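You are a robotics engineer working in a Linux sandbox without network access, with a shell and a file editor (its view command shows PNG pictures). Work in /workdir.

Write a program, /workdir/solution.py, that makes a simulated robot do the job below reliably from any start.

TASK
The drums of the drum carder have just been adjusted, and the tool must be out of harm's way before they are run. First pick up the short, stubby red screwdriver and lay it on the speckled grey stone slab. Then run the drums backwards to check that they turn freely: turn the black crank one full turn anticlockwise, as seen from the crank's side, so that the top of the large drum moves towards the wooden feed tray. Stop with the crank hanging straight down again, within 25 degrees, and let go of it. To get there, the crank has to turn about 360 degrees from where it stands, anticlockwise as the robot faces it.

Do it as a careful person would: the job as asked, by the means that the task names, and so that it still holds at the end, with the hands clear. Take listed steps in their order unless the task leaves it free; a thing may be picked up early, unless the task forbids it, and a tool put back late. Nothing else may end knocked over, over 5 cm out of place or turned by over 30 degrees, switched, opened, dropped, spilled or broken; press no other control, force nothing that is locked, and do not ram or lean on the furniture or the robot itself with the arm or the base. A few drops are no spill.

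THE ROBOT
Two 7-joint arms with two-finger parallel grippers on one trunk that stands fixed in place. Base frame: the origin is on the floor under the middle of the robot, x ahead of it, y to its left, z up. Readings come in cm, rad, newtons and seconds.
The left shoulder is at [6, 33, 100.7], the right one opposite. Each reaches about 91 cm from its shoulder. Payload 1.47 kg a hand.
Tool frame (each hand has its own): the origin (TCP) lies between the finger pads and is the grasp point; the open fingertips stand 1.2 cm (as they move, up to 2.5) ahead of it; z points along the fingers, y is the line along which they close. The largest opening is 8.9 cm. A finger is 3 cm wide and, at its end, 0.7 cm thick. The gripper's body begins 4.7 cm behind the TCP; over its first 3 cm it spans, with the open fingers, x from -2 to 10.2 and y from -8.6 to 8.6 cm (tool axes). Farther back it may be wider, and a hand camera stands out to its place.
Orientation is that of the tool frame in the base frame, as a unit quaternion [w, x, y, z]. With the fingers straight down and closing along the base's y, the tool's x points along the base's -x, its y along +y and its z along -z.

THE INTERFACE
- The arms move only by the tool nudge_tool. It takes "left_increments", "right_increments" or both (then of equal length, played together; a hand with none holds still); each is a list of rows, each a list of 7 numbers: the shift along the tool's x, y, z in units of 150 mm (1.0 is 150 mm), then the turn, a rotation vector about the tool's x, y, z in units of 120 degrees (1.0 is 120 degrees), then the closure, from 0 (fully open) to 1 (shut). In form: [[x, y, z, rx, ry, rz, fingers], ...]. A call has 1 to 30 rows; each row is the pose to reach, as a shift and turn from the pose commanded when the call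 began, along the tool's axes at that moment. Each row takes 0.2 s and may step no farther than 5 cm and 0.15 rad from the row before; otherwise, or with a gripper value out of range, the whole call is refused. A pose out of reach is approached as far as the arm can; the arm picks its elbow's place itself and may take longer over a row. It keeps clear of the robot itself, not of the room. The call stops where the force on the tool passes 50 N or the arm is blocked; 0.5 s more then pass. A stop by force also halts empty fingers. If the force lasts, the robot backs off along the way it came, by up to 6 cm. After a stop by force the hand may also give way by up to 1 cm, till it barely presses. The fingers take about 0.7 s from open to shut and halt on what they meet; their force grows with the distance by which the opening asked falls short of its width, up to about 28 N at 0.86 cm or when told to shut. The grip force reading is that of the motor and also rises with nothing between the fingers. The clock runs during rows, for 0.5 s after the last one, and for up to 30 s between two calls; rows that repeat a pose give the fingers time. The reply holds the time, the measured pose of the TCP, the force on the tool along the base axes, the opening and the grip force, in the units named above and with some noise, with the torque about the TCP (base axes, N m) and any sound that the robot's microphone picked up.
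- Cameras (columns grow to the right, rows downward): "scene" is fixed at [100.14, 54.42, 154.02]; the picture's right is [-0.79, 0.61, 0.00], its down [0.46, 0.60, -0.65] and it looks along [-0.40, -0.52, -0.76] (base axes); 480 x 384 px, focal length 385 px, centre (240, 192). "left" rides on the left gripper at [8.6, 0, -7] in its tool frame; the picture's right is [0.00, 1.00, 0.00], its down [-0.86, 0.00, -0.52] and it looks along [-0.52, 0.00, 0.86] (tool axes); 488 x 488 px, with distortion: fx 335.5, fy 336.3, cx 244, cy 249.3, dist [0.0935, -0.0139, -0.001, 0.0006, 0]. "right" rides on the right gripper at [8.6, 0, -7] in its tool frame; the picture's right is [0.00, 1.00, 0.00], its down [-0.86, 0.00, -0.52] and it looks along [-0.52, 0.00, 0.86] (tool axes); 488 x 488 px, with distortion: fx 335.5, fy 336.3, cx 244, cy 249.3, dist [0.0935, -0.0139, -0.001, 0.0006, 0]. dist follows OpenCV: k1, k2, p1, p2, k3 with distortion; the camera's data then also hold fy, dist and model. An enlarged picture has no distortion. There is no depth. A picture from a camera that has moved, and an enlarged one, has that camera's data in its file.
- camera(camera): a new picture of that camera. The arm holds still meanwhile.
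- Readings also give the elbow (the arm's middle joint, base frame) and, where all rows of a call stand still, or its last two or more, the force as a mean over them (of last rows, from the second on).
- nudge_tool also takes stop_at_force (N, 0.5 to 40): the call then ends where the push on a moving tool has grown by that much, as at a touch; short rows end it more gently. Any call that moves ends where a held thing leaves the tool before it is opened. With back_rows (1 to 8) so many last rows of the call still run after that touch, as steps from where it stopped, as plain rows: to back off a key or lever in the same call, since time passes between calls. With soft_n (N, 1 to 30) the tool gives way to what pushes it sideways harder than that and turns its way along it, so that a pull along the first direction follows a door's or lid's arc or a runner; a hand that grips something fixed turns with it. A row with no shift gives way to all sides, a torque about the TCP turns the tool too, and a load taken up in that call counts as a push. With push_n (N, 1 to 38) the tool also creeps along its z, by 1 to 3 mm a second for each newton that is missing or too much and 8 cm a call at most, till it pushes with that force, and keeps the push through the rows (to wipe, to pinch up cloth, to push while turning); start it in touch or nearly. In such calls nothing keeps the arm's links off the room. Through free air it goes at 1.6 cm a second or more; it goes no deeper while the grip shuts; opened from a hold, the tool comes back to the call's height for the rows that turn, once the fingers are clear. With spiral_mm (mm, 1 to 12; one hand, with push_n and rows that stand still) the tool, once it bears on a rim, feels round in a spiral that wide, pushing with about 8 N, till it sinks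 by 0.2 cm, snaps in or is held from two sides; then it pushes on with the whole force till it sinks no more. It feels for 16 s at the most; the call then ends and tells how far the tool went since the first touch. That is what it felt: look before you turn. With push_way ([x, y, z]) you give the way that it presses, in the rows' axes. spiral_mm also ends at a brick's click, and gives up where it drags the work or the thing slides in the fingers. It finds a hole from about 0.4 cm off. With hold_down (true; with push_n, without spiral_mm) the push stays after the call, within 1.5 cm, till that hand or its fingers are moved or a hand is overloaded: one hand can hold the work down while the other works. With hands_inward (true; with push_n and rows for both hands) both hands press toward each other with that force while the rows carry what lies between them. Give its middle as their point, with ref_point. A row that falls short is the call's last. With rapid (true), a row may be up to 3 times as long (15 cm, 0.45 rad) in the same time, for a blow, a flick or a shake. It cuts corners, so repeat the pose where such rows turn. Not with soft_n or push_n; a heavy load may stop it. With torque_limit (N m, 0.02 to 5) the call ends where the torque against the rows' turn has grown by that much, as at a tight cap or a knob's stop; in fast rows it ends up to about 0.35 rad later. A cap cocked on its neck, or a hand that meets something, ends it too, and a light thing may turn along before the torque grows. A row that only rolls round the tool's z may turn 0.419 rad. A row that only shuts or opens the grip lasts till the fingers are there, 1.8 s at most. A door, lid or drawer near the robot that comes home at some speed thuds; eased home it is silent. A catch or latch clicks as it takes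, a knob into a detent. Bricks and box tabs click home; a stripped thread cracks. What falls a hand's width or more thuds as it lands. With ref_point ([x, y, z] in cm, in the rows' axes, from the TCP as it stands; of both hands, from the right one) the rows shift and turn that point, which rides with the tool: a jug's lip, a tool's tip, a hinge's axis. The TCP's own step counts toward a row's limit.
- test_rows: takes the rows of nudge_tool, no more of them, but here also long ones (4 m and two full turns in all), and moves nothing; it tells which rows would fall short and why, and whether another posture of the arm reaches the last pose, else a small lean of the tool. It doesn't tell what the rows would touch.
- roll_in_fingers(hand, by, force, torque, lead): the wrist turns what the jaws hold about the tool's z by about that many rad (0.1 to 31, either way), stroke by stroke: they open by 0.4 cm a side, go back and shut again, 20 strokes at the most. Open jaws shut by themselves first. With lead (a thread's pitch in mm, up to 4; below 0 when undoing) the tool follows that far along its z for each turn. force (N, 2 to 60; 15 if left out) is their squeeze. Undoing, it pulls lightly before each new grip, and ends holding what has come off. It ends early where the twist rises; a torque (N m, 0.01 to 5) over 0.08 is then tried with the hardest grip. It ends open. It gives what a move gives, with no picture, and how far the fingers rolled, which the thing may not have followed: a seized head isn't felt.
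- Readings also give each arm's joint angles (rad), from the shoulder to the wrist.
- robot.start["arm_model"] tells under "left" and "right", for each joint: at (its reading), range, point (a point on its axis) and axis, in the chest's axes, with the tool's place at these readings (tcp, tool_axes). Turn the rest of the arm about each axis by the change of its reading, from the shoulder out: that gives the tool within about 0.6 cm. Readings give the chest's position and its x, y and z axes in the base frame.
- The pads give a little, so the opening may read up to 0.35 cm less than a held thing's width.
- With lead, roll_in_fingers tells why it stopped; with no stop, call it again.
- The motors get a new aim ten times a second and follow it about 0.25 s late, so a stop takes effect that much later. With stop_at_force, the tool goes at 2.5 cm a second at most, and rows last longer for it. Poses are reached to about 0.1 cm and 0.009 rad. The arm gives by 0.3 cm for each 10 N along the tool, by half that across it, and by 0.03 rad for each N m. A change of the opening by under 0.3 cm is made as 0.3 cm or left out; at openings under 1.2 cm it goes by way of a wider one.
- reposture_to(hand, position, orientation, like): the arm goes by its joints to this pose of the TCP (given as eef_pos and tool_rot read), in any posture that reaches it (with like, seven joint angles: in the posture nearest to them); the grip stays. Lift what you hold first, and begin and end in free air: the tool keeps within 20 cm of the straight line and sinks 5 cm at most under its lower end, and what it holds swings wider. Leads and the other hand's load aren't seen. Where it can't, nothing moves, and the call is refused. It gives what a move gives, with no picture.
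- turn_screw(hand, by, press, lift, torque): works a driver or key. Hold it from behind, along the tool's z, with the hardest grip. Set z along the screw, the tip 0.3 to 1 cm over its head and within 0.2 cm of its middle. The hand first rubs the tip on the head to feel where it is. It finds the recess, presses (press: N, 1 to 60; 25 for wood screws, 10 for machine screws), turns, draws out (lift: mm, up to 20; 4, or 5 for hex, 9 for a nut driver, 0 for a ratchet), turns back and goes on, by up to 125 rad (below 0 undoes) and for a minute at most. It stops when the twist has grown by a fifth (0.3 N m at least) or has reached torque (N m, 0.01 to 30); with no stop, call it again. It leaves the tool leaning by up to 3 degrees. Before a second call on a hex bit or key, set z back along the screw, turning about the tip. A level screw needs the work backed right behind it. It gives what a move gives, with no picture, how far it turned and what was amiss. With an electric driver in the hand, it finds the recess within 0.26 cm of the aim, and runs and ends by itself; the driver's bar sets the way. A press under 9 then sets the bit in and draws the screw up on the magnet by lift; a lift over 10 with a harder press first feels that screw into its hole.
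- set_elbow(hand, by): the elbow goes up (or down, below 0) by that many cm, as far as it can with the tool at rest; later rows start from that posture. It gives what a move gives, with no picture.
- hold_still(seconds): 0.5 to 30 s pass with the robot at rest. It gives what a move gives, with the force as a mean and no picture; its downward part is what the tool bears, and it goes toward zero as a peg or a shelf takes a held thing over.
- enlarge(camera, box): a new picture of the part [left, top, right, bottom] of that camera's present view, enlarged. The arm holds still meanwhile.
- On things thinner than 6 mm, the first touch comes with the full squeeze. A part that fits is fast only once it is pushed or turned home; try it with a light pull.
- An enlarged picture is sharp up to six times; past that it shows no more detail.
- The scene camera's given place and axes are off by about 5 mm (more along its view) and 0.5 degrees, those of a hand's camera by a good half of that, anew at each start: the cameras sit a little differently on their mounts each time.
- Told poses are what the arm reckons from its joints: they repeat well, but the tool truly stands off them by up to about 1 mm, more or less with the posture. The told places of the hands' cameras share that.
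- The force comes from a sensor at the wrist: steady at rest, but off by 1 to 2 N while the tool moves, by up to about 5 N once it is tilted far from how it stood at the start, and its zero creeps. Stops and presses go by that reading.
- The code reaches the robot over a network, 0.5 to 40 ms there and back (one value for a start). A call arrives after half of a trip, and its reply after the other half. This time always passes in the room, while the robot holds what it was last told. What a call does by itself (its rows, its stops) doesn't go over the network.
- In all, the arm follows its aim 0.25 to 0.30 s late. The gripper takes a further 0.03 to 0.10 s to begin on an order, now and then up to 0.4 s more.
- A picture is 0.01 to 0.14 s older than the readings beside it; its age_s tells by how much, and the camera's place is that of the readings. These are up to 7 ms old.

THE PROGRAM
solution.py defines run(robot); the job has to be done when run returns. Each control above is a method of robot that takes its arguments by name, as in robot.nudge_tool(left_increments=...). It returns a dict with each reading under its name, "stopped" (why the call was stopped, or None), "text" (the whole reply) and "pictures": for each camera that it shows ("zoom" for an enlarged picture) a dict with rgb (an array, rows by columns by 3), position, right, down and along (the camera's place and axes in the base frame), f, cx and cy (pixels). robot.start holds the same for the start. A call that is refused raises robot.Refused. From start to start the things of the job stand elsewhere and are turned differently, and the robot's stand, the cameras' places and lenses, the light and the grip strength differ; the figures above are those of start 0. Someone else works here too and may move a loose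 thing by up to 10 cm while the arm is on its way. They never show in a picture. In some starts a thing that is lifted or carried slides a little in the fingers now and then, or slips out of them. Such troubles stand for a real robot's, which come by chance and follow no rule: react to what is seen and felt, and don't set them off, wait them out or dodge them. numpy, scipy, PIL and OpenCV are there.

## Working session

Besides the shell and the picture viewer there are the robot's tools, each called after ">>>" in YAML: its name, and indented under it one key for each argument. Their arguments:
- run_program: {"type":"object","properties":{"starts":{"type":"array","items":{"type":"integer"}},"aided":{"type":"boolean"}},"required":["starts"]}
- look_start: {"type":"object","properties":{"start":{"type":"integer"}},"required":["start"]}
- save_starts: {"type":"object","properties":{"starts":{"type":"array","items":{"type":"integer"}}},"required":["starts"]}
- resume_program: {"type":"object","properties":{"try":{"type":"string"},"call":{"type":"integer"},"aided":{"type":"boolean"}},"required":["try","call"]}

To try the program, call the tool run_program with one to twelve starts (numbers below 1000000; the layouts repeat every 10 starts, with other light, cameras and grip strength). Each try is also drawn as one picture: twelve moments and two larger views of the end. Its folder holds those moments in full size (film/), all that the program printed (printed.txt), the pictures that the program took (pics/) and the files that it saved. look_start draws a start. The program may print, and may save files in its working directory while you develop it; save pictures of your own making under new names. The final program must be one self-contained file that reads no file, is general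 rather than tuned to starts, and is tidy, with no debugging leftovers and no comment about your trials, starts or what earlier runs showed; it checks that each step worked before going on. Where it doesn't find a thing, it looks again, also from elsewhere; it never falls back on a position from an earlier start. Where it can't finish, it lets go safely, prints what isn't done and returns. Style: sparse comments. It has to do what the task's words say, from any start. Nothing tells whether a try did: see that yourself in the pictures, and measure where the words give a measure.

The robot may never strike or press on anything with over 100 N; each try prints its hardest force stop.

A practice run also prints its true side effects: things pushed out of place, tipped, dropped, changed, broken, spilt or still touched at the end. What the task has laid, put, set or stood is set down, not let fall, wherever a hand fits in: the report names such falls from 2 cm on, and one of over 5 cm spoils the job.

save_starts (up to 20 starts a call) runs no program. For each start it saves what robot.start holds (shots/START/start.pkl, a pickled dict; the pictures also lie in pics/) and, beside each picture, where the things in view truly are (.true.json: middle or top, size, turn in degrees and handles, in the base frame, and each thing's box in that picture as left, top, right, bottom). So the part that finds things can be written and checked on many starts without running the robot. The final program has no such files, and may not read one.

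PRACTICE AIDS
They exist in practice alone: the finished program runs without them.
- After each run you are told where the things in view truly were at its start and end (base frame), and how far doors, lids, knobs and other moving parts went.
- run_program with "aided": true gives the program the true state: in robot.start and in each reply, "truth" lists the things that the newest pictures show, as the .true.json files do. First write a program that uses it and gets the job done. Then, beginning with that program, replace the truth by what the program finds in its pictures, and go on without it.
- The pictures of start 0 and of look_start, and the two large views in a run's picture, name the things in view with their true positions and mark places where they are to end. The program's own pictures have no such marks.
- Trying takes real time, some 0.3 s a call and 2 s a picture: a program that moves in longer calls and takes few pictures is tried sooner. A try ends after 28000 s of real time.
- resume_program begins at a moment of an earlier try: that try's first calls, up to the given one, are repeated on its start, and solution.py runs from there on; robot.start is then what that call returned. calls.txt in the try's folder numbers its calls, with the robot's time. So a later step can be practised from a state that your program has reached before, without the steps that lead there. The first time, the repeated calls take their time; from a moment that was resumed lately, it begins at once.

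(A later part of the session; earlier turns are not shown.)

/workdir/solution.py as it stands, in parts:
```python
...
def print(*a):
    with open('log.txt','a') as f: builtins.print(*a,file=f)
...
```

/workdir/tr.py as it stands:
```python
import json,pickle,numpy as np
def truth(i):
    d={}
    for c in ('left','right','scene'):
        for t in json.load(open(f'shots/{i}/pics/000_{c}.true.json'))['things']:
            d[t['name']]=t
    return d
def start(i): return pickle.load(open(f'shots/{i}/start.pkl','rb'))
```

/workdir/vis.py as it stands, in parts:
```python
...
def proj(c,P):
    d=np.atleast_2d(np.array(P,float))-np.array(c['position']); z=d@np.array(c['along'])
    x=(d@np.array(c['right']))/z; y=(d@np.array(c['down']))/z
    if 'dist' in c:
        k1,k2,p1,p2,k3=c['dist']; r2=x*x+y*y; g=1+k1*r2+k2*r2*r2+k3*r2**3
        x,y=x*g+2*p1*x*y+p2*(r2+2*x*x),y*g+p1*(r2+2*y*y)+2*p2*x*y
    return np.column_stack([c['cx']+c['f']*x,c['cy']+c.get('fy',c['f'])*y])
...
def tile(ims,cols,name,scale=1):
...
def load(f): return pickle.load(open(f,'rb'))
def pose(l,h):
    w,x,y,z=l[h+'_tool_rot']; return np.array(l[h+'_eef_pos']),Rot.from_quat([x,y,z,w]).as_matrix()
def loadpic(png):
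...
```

View /workdir/v/z.png

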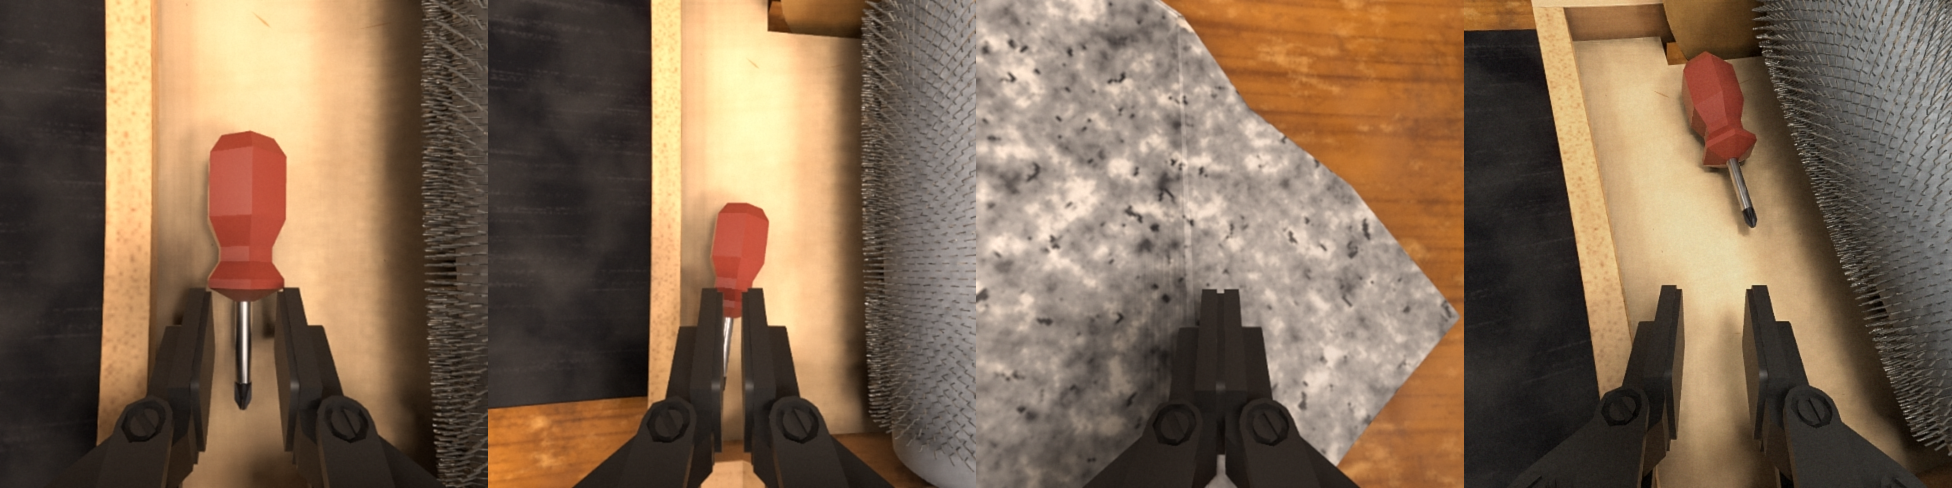

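```bash
cd /workdir; cat > p_vision.py <<'E'
import cv2
import numpy as np
from scipy.ndimage import gaussian_filter1d
from scipy.spatial.transform import Rotation as Rot

UP = np.array([0.0, 0.0, 1.0])
OPEN = 8.88
rng = np.random.default_rng(0)


def unit(v):
    return v / np.linalg.norm(v, axis=-1, keepdims=True)


def heading(angle):
    return np.array([np.cos(angle), np.sin(angle), 0.0])


def yawed(angle):
    return Rot.from_rotvec(UP * angle).as_matrix()


def wrapped(angle):
    return (angle + np.pi) % (2 * np.pi) - np.pi


def tool_pose(readings, hand):
    w, x, y, z = readings[hand + "_tool_rot"]
    return np.array(readings[hand + "_eef_pos"], float), Rot.from_quat([x, y, z, w]).as_matrix()


def tip_ahead(opening):
    """How far the fingertips stand ahead of the TCP."""
    return np.sqrt(5.5 ** 2 - (opening / 2 - 0.9) ** 2) - 3.0


class View:
    """A picture with its camera; a hand's picture also knows where the fingers are."""

    def __init__(self, picture, tool=None, opening=None, mount=None):
        self.rgb = cv2.GaussianBlur(picture["rgb"].astype(np.float32), (0, 0), 0.7)
        self.log = np.log(self.rgb + 12)
        self.told = np.array(picture["position"], float)
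        self.axes = np.column_stack([picture[k] for k in ("right", "down", "along")])
        self.focal = np.array([picture["f"], picture.get("fy", picture["f"])])
        self.centre = np.array([picture["cx"], picture["cy"]]) - 0.5
        self.dist = np.array(picture.get("dist", np.zeros(5)), float)
        self.tool, self.opening, self.mount = tool, opening, mount

    @property
    def eye(self):
        return self.told if self.tool is None else self.told + self.tool[1] @ self.mount

    def project(self, points):
        d = (points - self.eye) @ self.axes
        depth = np.maximum(d[..., 2], 0.5)
        x, y = d[..., 0] / depth, d[..., 1] / depth
        k1, k2, p1, p2, k3 = self.dist
        r2 = np.minimum(x * x + y * y, 2.0)
        gain = 1 + r2 * (k1 + r2 * (k2 + r2 * k3))
        bent = np.stack([x * gain + 2 * p1 * x * y + p2 * (r2 + 2 * x * x),
                         y * gain + p1 * (r2 + 2 * y * y) + 2 * p2 * x * y], -1)
        return bent * self.focal + self.centre

    def on_level(self, pixels, z):
        """Where the rays of these pixels meet the height z."""
        flat = ((np.atleast_2d(pixels) - self.centre) / self.focal)[:, None]
        flat = cv2.undistortPoints(flat, np.eye(3), self.dist)[:, 0]
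        rays = np.column_stack([flat, np.ones(len(flat))]) @ self.axes.T
        return self.eye + rays * ((z - self.eye[2]) / np.minimum(rays[:, 2:], -1e-3))

    def inside(self, pixels, border=2):
        size = np.array(self.rgb.shape[1::-1])
        return np.all((pixels >= border) & (pixels <= size - 1 - border), -1)


def sample(image, pixels):
    grid = pixels.reshape(len(pixels), -1, 2).astype(np.float32)
    values = cv2.remap(image, grid, None, cv2.INTER_LINEAR, borderMode=cv2.BORDER_REPLICATE)
    return values.reshape(pixels.shape[:-1] + image.shape[2:])


def pieces(segments, length):
    """Cuts line segments into pieces of about that length."""
    cut = []
    for start, end in np.array(segments, float):
        ends = np.linspace(start, end, max(2, round(np.linalg.norm(end - start) / length) + 1))
        cut += zip(ends[:-1], ends[1:])
    return np.array(cut)


def edge_profiles(image, ends, normals, reach):
    """The strength of an edge beside each piece, for each half pixel along its normal."""
    along = np.linspace(0.06, 0.94, 9)[None, :, None]
    points = ends[:, :1] * (1 - along) + ends[:, 1:] * along
    offsets = np.arange(-2 * reach - 2, 2 * reach + 3) / 2
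    colours = sample(image, points[:, :, None] + offsets[:, None] * normals[:, None, None]).mean(1)
    step = np.linalg.norm(colours[:, 4:] - colours[:, :-4], axis=-1)
    return step / (step + 0.3)


def fit_edges(outline, images, guess, spread, stages=(1.0, 0.35, 0.12), prior=0.01):
    """Moves the parameters till the outline (per image: pieces in pixels) lies on edges.

    Returns the parameters and the share of the pieces that found an edge."""
    guess, spread = np.array(guess, float), np.array(spread, float)
    best = guess.copy()
    for stage in stages:
        here = outline(best)
        moved = [outline(best + 0.01 * step) for step in np.diag(spread)]
        ends = np.concatenate(here)
        if len(ends) < 4:
            return best, 0.0
        normals = unit((ends[:, 1] - ends[:, 0])[:, ::-1] * [1, -1] + 1e-9)
        slopes = np.array([((np.concatenate(m) - ends).mean(1) * normals).sum(1) for m in moved]) * 100
        sway = np.linalg.norm(slopes, axis=0)
        reach = int(np.clip(3 * stage * sway.max(), 6, 90))
        split = np.split(normals, np.cumsum([len(h) for h in here])[:-1])
        profiles = np.concatenate([edge_profiles(i, h, n, reach) for i, h, n in zip(images, here, split) if len(h)])
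        profiles -= np.median(profiles, axis=1, keepdims=True)
        shift, scale, rows = np.zeros(len(spread)), np.eye(len(spread)) * stage, np.arange(len(ends))
        for count in (3000, 600, 400, 300, 300, 300, 300):
            blur = np.clip(0.5 * np.median(np.linalg.norm(scale @ slopes, axis=0)), 0.7, 8)
            soft = gaussian_filter1d(profiles, blur, axis=1)
            trials = shift + np.vstack([0 * shift, rng.normal(size=(count, len(spread))) @ scale])
            place = np.clip(2 * (trials @ slopes + reach), 0, 4 * reach - 1e-3)
            low = place.astype(int)
            score = (soft[rows, low] * (low + 1 - place) + soft[rows, low + 1] * (place - low)).mean(1)
            score -= prior * (((best - guess) / spread + trials) ** 2).sum(1)
            elite = trials[np.argsort(-score)[:24]]
            shift = elite[0]
            scale = np.linalg.cholesky(np.cov(elite.T) + 0.1 * scale.T @ scale).T
        best = best + shift * spread
    nearest = np.rint(np.clip(2 * (shift @ slopes + reach), 2, 4 * reach - 2)).astype(int)
    found = np.max([profiles[rows, nearest + k] for k in (-2, 0, 2)], 0)
    return best, float(np.mean(found > 0.12))
E
cat > t4.py <<'E'
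from p_vision import *
from vis import load, tile
from tr import *
def finger_edges(w,hx=1.6,th=0.75,dz=0):
    h,t=w/2,tip_ahead(w)+dz
    seg=[((1.1,h,t),(-1.1,h,t)),((-hx,h,t-0.6),(-hx,h,t-3.0)),((hx,h+th,t-0.5),(hx,h+th,t-1.2)),((hx-0.12,h+0.1,t-0.1),(hx-0.12,h+th-0.1,t-0.1))]
    e=pieces(seg,0.7); return np.vstack([e,e*[1,-1,1]])
def draw(v,E,s=3):
    im=cv2.resize(np.clip(v.rgb**0.6*9,0,255).astype(np.uint8),None,fx=s,fy=s,interpolation=cv2.INTER_CUBIC)
    for a,b in E: cv2.line(im,tuple(np.rint((a+.5)*s).astype(int)),tuple(np.rint((b+.5)*s).astype(int)),(0,255,0),1)
    return im
def calib(views):
    def outline(m):
        out=[]
        for v in views:
            v.mount=m; p,R=v.tool; out.append(v.project(finger_edges(v.opening)@R.T+p))
        return out
    m,q=fit_edges(outline,[v.log for v in views],np.zeros(3),[0.35]*3); outline(m); return m,q
if __name__=='__main__':
  ims=[]
  for i in (0,1,2,3,4,5,6,7,8,10,11,12):
    s=start(i); r=[]
    vs=[View(s['pictures']['left'],tool_pose(s,'left'),s['left_width'],np.zeros(3))]
    for n in ('first','pre0'):
        o=load(f'runs/005_start{i}/{n}.pkl'); vs.append(View(o['pic'],tool_pose(o['last'],'left'),o['last']['left_width'],np.zeros(3)))
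    for v in vs: m,q=calib([v]); r+= [np.round(m,2),round(q,2)]
    print(i,*r)
    if i in (1,):
        for v in vs[1:]:
            p,R=v.tool; ims.append(draw(v,v.project(finger_edges(v.opening)@R.T+p))[780:])
  tile(ims,1,'v/z.png')
E
time python3 t4.py
```

```text
0 [-0.   -0.17  0.05] 0.75 [-0.11 -0.25  0.02] 0.88 [ 0.02 -0.24 -0.08] 1.0
1 [-0.1   0.17  0.22] 0.88 [-0.07  0.14  0.17] 0.81 [0.11 0.17 0.14] 1.0
2 [-0.1  -0.04  0.27] 0.81 [ 0.   -0.14  0.32] 0.81 [ 0.17 -0.16  0.12] 1.0
3 [-0.39  0.02  0.58] 0.88 [-0.38 -0.07  0.54] 0.81 [-0.24 -0.06  0.48] 1.0
4 [ 0.02 -0.19 -0.21] 0.88 [ 0.04 -0.2  -0.21] 0.88 [ 0.23 -0.18 -0.33] 1.0
5 [-0.14 -0.43  0.14] 0.94 [-0.21 -0.47  0.11] 0.88 [-0.05 -0.44 -0.  ] 0.94
6 [-0.28  0.22 -0.14] 0.88 [-0.29  0.17 -0.13] 0.81 [-0.21  0.17 -0.15] 1.0
7 [-0.06  0.24  0.11] 0.88 [-0.08  0.29  0.12] 0.81 [ 0.07  0.28 -0.  ] 0.94
8 [-0.16 -0.03  0.26] 0.94 [-0.23  0.08  0.27] 0.81 [-0.07  0.03  0.14] 1.0
10 [-0.04  0.03  0.36] 0.88 [-0.06  0.01  0.32] 0.81 [0.21 0.05 0.09] 1.0
11 [-0.08  0.06  0.61] 0.88 [-0.06  0.11  0.58] 0.81 [0.09 0.08 0.51] 1.0
12 [ 0.07 -0.2   0.06] 0.88 [ 0.07 -0.26  0.01] 0.88 [ 0.16 -0.24 -0.13] 1.0
real	0m1.685s
user	0m1.663s
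sys	0m0.121s
```

View /workdir/v/z.png

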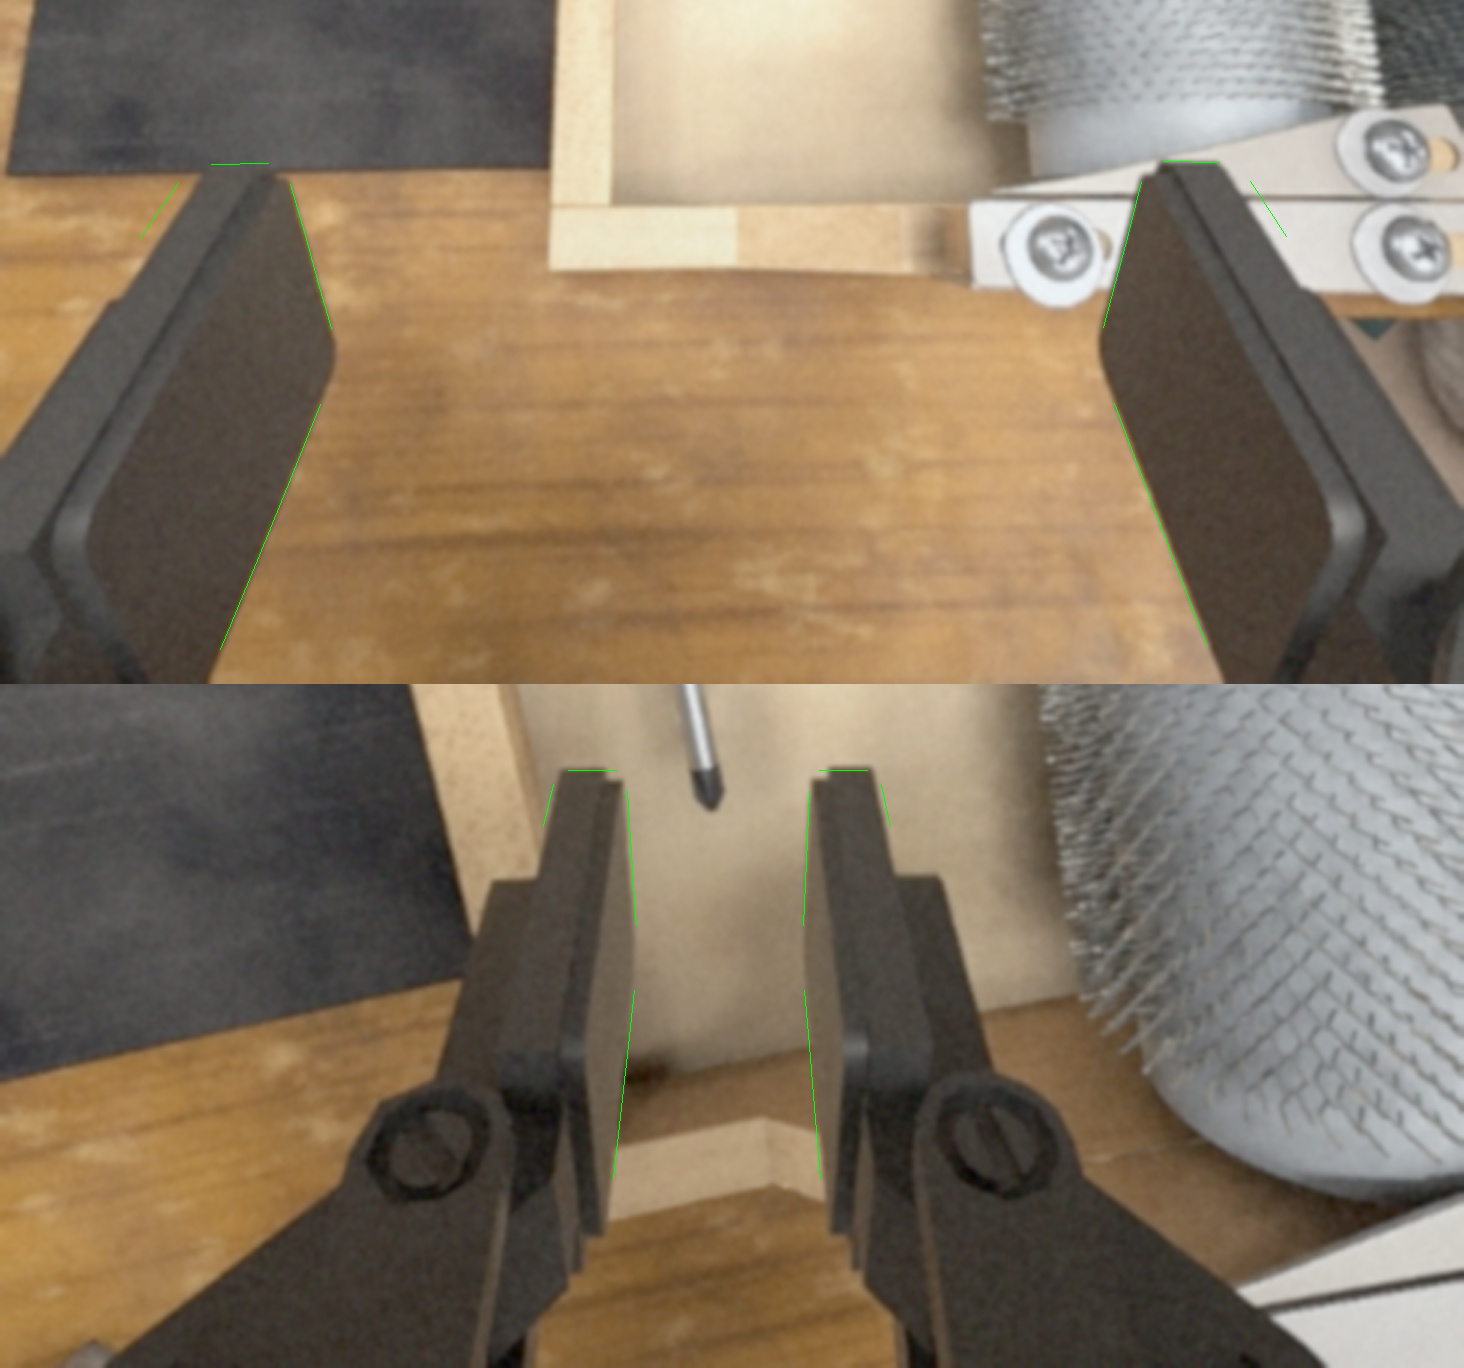

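```bash
cd /workdir && ls -la && cat p_vision.py && cat solution.py
```

```text
total 84
drwxr-xr-x  7 agent agent 4096 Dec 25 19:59 .
drwxr-xr-x 22 root  root  4096 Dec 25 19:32 ..
-rw-r--r--  1 agent agent 2211 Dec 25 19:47 geo.py
-rw-r--r--  1 agent agent 1482 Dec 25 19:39 kin.py
-rw-r--r--  1 agent agent 2285 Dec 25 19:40 lib0.py
-rw-r--r--  1 agent agent 6055 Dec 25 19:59 p_vision.py
drwxr-xr-x  2 agent agent 4096 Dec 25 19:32 pics
drwxr-xr-x 17 agent agent 4096 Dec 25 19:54 runs
drwxr-xr-x 22 agent agent 4096 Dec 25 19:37 shots
-rw-r--r--  1 agent agent 9250 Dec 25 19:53 solution.py
drwxr-xr-x  3 agent agent 4096 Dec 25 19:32 start0
-rw-r--r--  1 agent agent  665 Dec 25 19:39 t1.py
-rw-r--r--  1 agent agent 1616 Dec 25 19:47 t2.py
-rw-r--r--  1 agent agent 2275 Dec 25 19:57 t3.py
-rw-r--r--  1 agent agent 1462 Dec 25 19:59 t4.py
-rw-r--r--  1 agent agent  282 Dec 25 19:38 tr.py
drwxr-xr-x  2 agent agent 4096 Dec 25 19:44 v
-rw-r--r--  1 agent agent 2449 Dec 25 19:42 vis.py
import cv2
import numpy as np
from scipy.ndimage import gaussian_filter1d
from scipy.spatial.transform import Rotation as Rot

UP = np.array([0.0, 0.0, 1.0])
OPEN = 8.88
rng = np.random.default_rng(0)


def unit(v):
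    return v / np.linalg.norm(v, axis=-1, keepdims=True)


def heading(angle):
    return np.array([np.cos(angle), np.sin(angle), 0.0])


def yawed(angle):
    return Rot.from_rotvec(UP * angle).as_matrix()


def wrapped(angle):
    return (angle + np.pi) % (2 * np.pi) - np.pi


def tool_pose(readings, hand):
    w, x, y, z = readings[hand + "_tool_rot"]
    return np.array(readings[hand + "_eef_pos"], float), Rot.from_quat([x, y, z, w]).as_matrix()


def tip_ahead(opening):
    """How far the fingertips stand ahead of the TCP."""
    return np.sqrt(5.5 ** 2 - (opening / 2 - 0.9) ** 2) - 3.0


class View:
    """A picture with its camera; a hand's picture also knows where the fingers are."""

    def __init__(self, picture, tool=None, opening=None, mount=None):
        self.rgb = cv2.GaussianBlur(picture["rgb"].astype(np.float32), (0, 0), 0.7)
        self.log = np.log(self.rgb + 12)
        self.told = np.array(picture["position"], float)
        self.axes = np.column_stack([picture[k] for k in ("right", "down", "along")])
        self.focal = np.array([picture["f"], picture.get("fy", picture["f"])])
        self.centre = np.array([picture["cx"], picture["cy"]]) - 0.5
        self.dist = np.array(picture.get("dist", np.zeros(5)), float)
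        self.tool, self.opening, self.mount = tool, opening, mount

    @property
    def eye(self):
        return self.told if self.tool is None else self.told + self.tool[1] @ self.mount

    def project(self, points):
        d = (points - self.eye) @ self.axes
        depth = np.maximum(d[..., 2], 0.5)
        x, y = d[..., 0] / depth, d[..., 1] / depth
        k1, k2, p1, p2, k3 = self.dist
        r2 = np.minimum(x * x + y * y, 2.0)
        gain = 1 + r2 * (k1 + r2 * (k2 + r2 * k3))
        bent = np.stack([x * gain + 2 * p1 * x * y + p2 * (r2 + 2 * x * x),
                         y * gain + p1 * (r2 + 2 * y * y) + 2 * p2 * x * y], -1)
        return bent * self.focal + self.centre

    def on_level(self, pixels, z):
        """Where the rays of these pixels meet the height z."""
        flat = ((np.atleast_2d(pixels) - self.centre) / self.focal)[:, None]
        flat = cv2.undistortPoints(flat, np.eye(3), self.dist)[:, 0]
        rays = np.column_stack([flat, np.ones(len(flat))]) @ self.axes.T
        return self.eye + rays * ((z - self.eye[2]) / np.minimum(rays[:, 2:], -1e-3))

    def inside(self, pixels, border=2):
        size = np.array(self.rgb.shape[1::-1])
        return np.all((pixels >= border) & (pixels <= size - 1 - border), -1)


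def sample(image, pixels):
    grid = pixels.reshape(len(pixels), -1, 2).astype(np.float32)
    values = cv2.remap(image, grid, None, cv2.INTER_LINEAR, borderMode=cv2.BORDER_REPLICATE)
    return values.reshape(pixels.shape[:-1] + image.shape[2:])


def pieces(segments, length):
    """Cuts line segments into pieces of about that length."""
    cut = []
    for start, end in np.array(segments, float):
        ends = np.linspace(start, end, max(2, round(np.linalg.norm(end - start) / length) + 1))
        cut += zip(ends[:-1], ends[1:])
    return np.array(cut)


def edge_profiles(image, ends, normals, reach):
    """The strength of an edge beside each piece, for each half pixel along its normal."""
    along = np.linspace(0.06, 0.94, 9)[None, :, None]
    points = ends[:, :1] * (1 - along) + ends[:, 1:] * along
    offsets = np.arange(-2 * reach - 2, 2 * reach + 3) / 2
    colours = sample(image, points[:, :, None] + offsets[:, None] * normals[:, None, None]).mean(1)
    step = np.linalg.norm(colours[:, 4:] - colours[:, :-4], axis=-1)
    return step / (step + 0.3)


def fit_edges(outline, images, guess, spread, stages=(1.0, 0.35, 0.12), prior=0.01):
    """Moves the parameters till the outline (per image: pieces in pixels) lies on edges.

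    Returns the parameters and the share of the pieces that found an edge."""
    guess, spread = np.array(guess, float), np.array(spread, float)
    best = guess.copy()
    for stage in stages:
        here = outline(best)
        moved = [outline(best + 0.01 * step) for step in np.diag(spread)]
        ends = np.concatenate(here)
        if len(ends) < 4:
            return best, 0.0
        normals = unit((ends[:, 1] - ends[:, 0])[:, ::-1] * [1, -1] + 1e-9)
        slopes = np.array([((np.concatenate(m) - ends).mean(1) * normals).sum(1) for m in moved]) * 100
        sway = np.linalg.norm(slopes, axis=0)
        reach = int(np.clip(3 * stage * sway.max(), 6, 90))
        split = np.split(normals, np.cumsum([len(h) for h in here])[:-1])
        profiles = np.concatenate([edge_profiles(i, h, n, reach) for i, h, n in zip(images, here, split) if len(h)])
        profiles -= np.median(profiles, axis=1, keepdims=True)
        shift, scale, rows = np.zeros(len(spread)), np.eye(len(spread)) * stage, np.arange(len(ends))
        for count in (3000, 600, 400, 300, 300, 300, 300):
            blur = np.clip(0.5 * np.median(np.linalg.norm(scale @ slopes, axis=0)), 0.7, 8)
            soft = gaussian_filter1d(profiles, blur, axis=1)
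            trials = shift + np.vstack([0 * shift, rng.normal(size=(count, len(spread))) @ scale])
            place = np.clip(2 * (trials @ slopes + reach), 0, 4 * reach - 1e-3)
            low = place.astype(int)
            score = (soft[rows, low] * (low + 1 - place) + soft[rows, low + 1] * (place - low)).mean(1)
            score -= prior * (((best - guess) / spread + trials) ** 2).sum(1)
            elite = trials[np.argsort(-score)[:24]]
            shift = elite[0]
            scale = np.linalg.cholesky(np.cov(elite.T) + 0.1 * scale.T @ scale).T
        best = best + shift * spread
    nearest = np.rint(np.clip(2 * (shift @ slopes + reach), 2, 4 * reach - 2)).astype(int)
    found = np.max([profiles[rows, nearest + k] for k in (-2, 0, 2)], 0)
    return best, float(np.mean(found > 0.12))
import numpy as np, cv2, pickle
from scipy.spatial.transform import Rotation as Rot
UP=np.array([0,0,1.])
def unit(v):
    v=np.array(v,float); return v/np.linalg.norm(v)
def frame(z,y):
    z=unit(z); y=np.array(y,float); y=unit(y-z*(y@z))
    return np.column_stack([np.cross(y,z),y,z])
def quat(R):
    x,y,z,w=Rot.from_matrix(R).as_quat(); return [w,x,y,z]
class Bot:
    def __init__(s,robot):
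        s.r=robot; s.last=robot.start; s.grip={'left':0.,'right':0.}; s.n=0
    def pose(s,h):
        w,x,y,z=s.last[h+'_tool_rot']
        return np.array(s.last[h+'_eef_pos']),Rot.from_quat([x,y,z,w]).as_matrix()
    def go(s,h,p=None,R=None,grip=None,step=4.0,turn=0.13,hold=0,**kw):
        p0,R0=s.pose(h)
        p=p0 if p is None else np.array(p,float); R=R0 if R is None else R
        if grip is not None: s.grip[h]=grip
        d=R0.T@(p-p0); w=Rot.from_matrix(R0.T@R).as_rotvec()
        n=max(1,int(np.ceil(max(np.linalg.norm(d)/step,np.linalg.norm(w)/turn))))
        rows=[list(np.r_[d*k/n/15,w*k/n/np.radians(120),s.grip[h]]) for k in range(1,n+1)]
        rows+=[rows[-1]]*hold
        s.last=s.r.nudge_tool(**{h+'_increments':[[float(v) for v in r] for r in rows]},**kw)
        pp,RR=s.pose(h)
        print('go',h,np.round(p,1),'err',np.round(np.linalg.norm(pp-p),2),np.round(Rot.from_matrix(RR.T@R).magnitude(),3),s.last['stopped'],s.last[h+'_joint angles'],s.last[h+'_width'],s.last[h+'_force'],s.last['clock'])
        return s.last
    def rep(s,h,p,R,like=None):
        kw={} if like is None else {'like':[float(v) for v in like]}
        s.last=s.r.reposture_to(hand=h,position=[float(v) for v in p],orientation=[float(v) for v in quat(R)],**kw)
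        print('rep',h,s.last[h+'_eef_pos'],s.last[h+'_joint angles'],s.last['stopped'],s.last['clock'])
    def snap(s,cam,name,box=None):
        o=s.r.camera(camera=cam) if box is None else s.r.enlarge(camera=cam,box=[int(v) for v in box])
        pic=o['pictures'][cam if box is None else 'zoom']
        pickle.dump({'pic':pic,'last':{k:v for k,v in s.last.items() if k not in('pictures',)},'truth':o.get('truth')},open(name+'.pkl','wb'))
        return pic
def proj(c,P):
    d=np.array(P)-c['position']; z=d@c['along']
    return np.array([c['cx']+c['f']*(d@c['right'])/z,c['cy']+c['f']*(d@c['down'])/z]).T
import numpy as np
from scipy.spatial.transform import Rotation as Rot
def boxpts(x,y,z,n=0.6):
    g=[np.linspace(lo,hi,max(2,int(np.ceil(abs(hi-lo)/n))+1)) for lo,hi in (x,y,z)]
    I=np.stack(np.meshgrid(*[np.arange(len(v)) for v in g],indexing='ij'),-1).reshape(-1,3)
    edge=sum((I[:,k]==0)|(I[:,k]==len(g[k])-1) for k in range(3))
    I=I[edge>=2]
    return np.column_stack([g[k][I[:,k]] for k in range(3)])
def tipz(w): return 5.5*np.sqrt(1-((w/2-0.9)/5.5)**2)-3.0
def gripper(w):
    h=w/2; tip=tipz(w); th=np.arcsin((h-0.9)/5.5)+np.radians(23.5)
    el=np.array([3.5+5.7*np.sin(th),-9.35+5.7*np.cos(th)])
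    F=[boxpts((-1.6,1.6),(h,h+0.75),(tip-4,tip)),boxpts((-0.9,0.9),(h+0.75,h+1.4),(tip-4,tip-0.9))]
    for p,q,x in (((h+1.5,tip-4.0),el,0.8),(el,(4.5,-9),0.6),((h+1.5,tip-4.0),(h+1.5,tip-5.2),1.5)):
        for s in np.linspace(0,1,9):
            y,z=np.array(p)*(1-s)+np.array(q)*s
            F.append([[x,y,z],[-x,y,z]])
    F=np.vstack(F); F=np.vstack([F,F*[1,-1,1]])
    B=[boxpts((-x,x),(-y,y),(z,z),1.0) for z,x,y in ((-4.7,2.0,4.6),(-5.3,2.2,5.1),(-6.3,2.3,5.1),(-7.3,2.45,5.1),(-8.3,2.6,5.1),(-9.5,2.8,5.0),(-11,3.0,4.8),(-13,3.4,4.6),(-15,3.7,4.2))]
    B+=[boxpts((-5.5,-3),(-1.7,1.7),(-12,-8.2),1),boxpts((7.4,10.9),(-1.4,1.4),(-10,-6.4),1.5)]
    t=np.linspace(0,2*np.pi,16,endpoint=False)
    B+=[np.column_stack([4.2*np.cos(t),4.2*np.sin(t),0*t+z]) for z in (-17,-20,-23,-26)]
    return F,np.vstack(B)
def sbox(P,lo,hi):
    d=np.maximum(np.array(lo)-P,P-np.array(hi))
    return np.linalg.norm(np.maximum(d,0),axis=-1)+np.minimum(d.max(-1),0)
def scyl(P,a0,a1,b,z,r):
    d=np.stack([np.hypot(P[...,1]-b,P[...,2]-z)-r,np.maximum(a0-P[...,0],P[...,0]-a1)],-1)
    return np.linalg.norm(np.maximum(d,0),axis=-1)+np.minimum(d.max(-1),0)
def parts(P):
    wall=np.maximum(sbox(P,(3.1,-11,84),(4.6,28.2,89.3)),np.minimum(P[...,2]-86.5,((P[...,1]-20.3)*2.8+(P[...,2]-89.3)*3.5)/4.48))
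    return dict(lip=sbox(P,(3.1,26.8,84),(31,28.2,86.5)),wall=wall,cap=sbox(P,(2.7,10,89),(5.2,19.8,93.0)),
      small=scyl(P,5,28,13.6,88.9,4.4),large=scyl(P,5,28,0,90,10),pulley=scyl(P,27.3,29,13.6,88.9,8.8),far=sbox(P,(29.4,-11,84),(31,28.2,86.5)),block=sbox(P,(3.1,-6.7,84),(4.6,6.6,93.5)))
import numpy as np
from scipy.spatial.transform import Rotation as Rot
from scipy.optimize import least_squares
class Arm:
    def __init__(s,start,hand):
        m=start['arm_model'][hand]
        s.at=np.array(m['at']); s.rng=np.array(m['range'])
        C=np.array(start['chest axes']).T; c=np.array(start['chest position'])
        s.pt=np.array(m['point'])@C.T+c; s.ax=np.array(m['axis'])@C.T
        s.ax/=np.linalg.norm(s.ax,axis=1)[:,None]
        s.tcp=C@m['tcp']+c; s.R=C@np.array(m['tool_axes']).T
    def fk(s,q,full=False):
        R=np.eye(3); t=np.zeros(3); P=[];A=[]
        for p,a,d in zip(s.pt,s.ax,np.array(q)-s.at):
            P.append(R@p+t); A.append(R@a)
            Q=Rot.from_rotvec(a*d).as_matrix()
            t=t+R@(p-Q@p); R=R@Q
        if full: return R@s.tcp+t,R@s.R,np.array(P),np.array(A)
        return R@s.tcp+t,R@s.R
    def ik(s,p,R,q0,it=80):
        q=np.array(q0,float)
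        for _ in range(it):
            t,T,P,A=s.fk(q,True)
            e=np.r_[p-t,20*Rot.from_matrix(R@T.T).as_rotvec()]
            if np.linalg.norm(e)<0.01: break
            J=np.vstack([np.cross(A,t-P).T,20*A.T])
            dq=J.T@np.linalg.solve(J@J.T+0.5*np.eye(6),e)
            dq*=min(1,0.3/np.abs(dq).max())
            q=np.clip(q+dq,s.rng[:,0],s.rng[:,1])
        return q,np.linalg.norm(e)
def T(o,n):
    for t in o['truth']:
        if t['name']==n: return t
def tilted(az,tilt,lean):
    t=np.radians(tilt)
    R0=np.column_stack([[np.cos(t),0,np.sin(t)],[0,-1,0],[np.sin(t),0,-np.cos(t)]])
    return Rot.from_euler('z',az,degrees=True).as_matrix()@Rot.from_euler('x',-lean,degrees=True).as_matrix()@R0
def margin(p,R,S):
    c=p-24.7*R[:,2]-S; ax=c@R[:,2]; rad=np.linalg.norm(c-ax*R[:,2])
    return 64.89-np.hypot(ax,rad-7.6)

import builtins
def print(*a):
    with open('log.txt','a') as f: builtins.print(*a,file=f)
def plan(s,O,C):
    w=2.2;F,Bd=gripper(w)
    S=np.array([6,33,100.7]); best=None
    c0=np.array(s['centre']); az=s['yaw']-180; u=np.array([np.cos(np.radians(az)),np.sin(np.radians(az)),0])
    for ga in (-3.4,-2.9):
      for tilt in range(20,61,5):
        for yaw in (0,5,10,15):
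          for lean in range(0,25,4):
            R=tilted(az-yaw,tilt,lean); R0=tilted(az-yaw,tilt,0)
            c=np.array([-1.6,0,tipz(w)]); up=R@R0.T@UP
            low=(F@R.T)[:,2].min()-(R@c)[2]
            depth=(1.15+low)/up[2]
            p=c0+ga*u-depth*up-R@c
            m=margin(p,R,S)
            if m<0.8: continue
            P=(np.vstack([F,Bd])@R.T+p-O)@C
            d=min(v.min() for v in parts(P).values())
            sc=min(d,0.9)+min(m,2.5)*0.3+depth*0.8-yaw*0.006
            if (best is None or sc>best[0]): best=(sc,d,m,depth,ga,tilt,yaw,lean,p,R)
    print('plan',best and np.round(best[:8],2)); return best[8:]
def run(robot):
    B=Bot(robot); st=robot.start
    a=unit([1,-1,0]);b=unit([1,1,0]); O=np.array(T(st,'crank')['pivot'])*[1,1,0]
    C=np.column_stack([a,b,UP]); w=2.2
    W=lambda x,y,z:O+a*x+b*y+UP*z
    def look(n,cam='left'):
        o=robot.camera(camera=cam); s=T(o,'stubby screwdriver'); g=T(o,'granite slab'); print('LOOK',n,s and (s['centre'],s['yaw'],s['tilt']),g and (g['centre'],g['yaw']))
        pickle.dump({'pic':o['pictures'][cam],'last':{k:v for k,v in B.last.items() if k!='pictures'},'truth':o['truth'],'O':O},open(n+'.pkl','wb')); return s,g
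    print('LOOK start',T(st,'stubby screwdriver')['centre'],T(st,'granite slab')['centre'])
    B.go('right',[32,-35,115])
    B.go('left',[45,20,115],frame(-UP,[-1,0.3,0]))
    B.go('left',[45,20,115],tilted(-35,20,0))
    B.go('left',W(3,25,101),tilted(-45,45,5))
    s,g=look('first'); p,R=plan(s,O,C)
    for k in range(3):
        back=unit(UP-R[:,2])
        B.go('left',p+7*back,R,grip=1-w/8.88)
        s2,_=look('pre%d'%k)
        if s2['centre']==s['centre']: break
        s=s2; p,R=plan(s,O,C)
    B.go('left',p+2*back,R,step=2); look('near')
    B.go('left',p,R,step=0.5,stop_at_force=5)
    look('at')
    B.go('left',grip=1,hold=3)
    B.go('left',p+6*back+b,R,step=1.5); look('lift')
    g=np.array(look('mid','scene')[1]['centre'])
    d=g-s['centre']; d[2]=-3.0
    B.go('left',p+d+6*UP,R,step=3); g=np.array(look('over')[1]['centre'])
    d=g-s['centre']; d[2]=-3.0
    B.go('left',p+d+2*UP,R,step=3); look('low')
    B.go('left',p+d-0.2*UP,R,step=0.5,stop_at_force=3); look('down')
    B.go('left',grip=1-w/8.88,hold=3)
    B.go('left',p+d+10*back,R,step=3); look('after')
    B.go('left',[45,35,115],tilted(-20,20,0))
    piv=O+90*UP; r=10.38; f0=np.radians(10.6)
    R=tilted(135,-15,0)
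    at=lambda f:piv-7.2*a+r*(-b*np.sin(f)-UP*np.cos(f))-1.1*R[:,2]
    B.go('right',at(f0)+UP*28,R); look('R1','right')
    B.go('right',at(f0)-R[:,2]*12,R); look('R2','right')
    look('end','scene')
```

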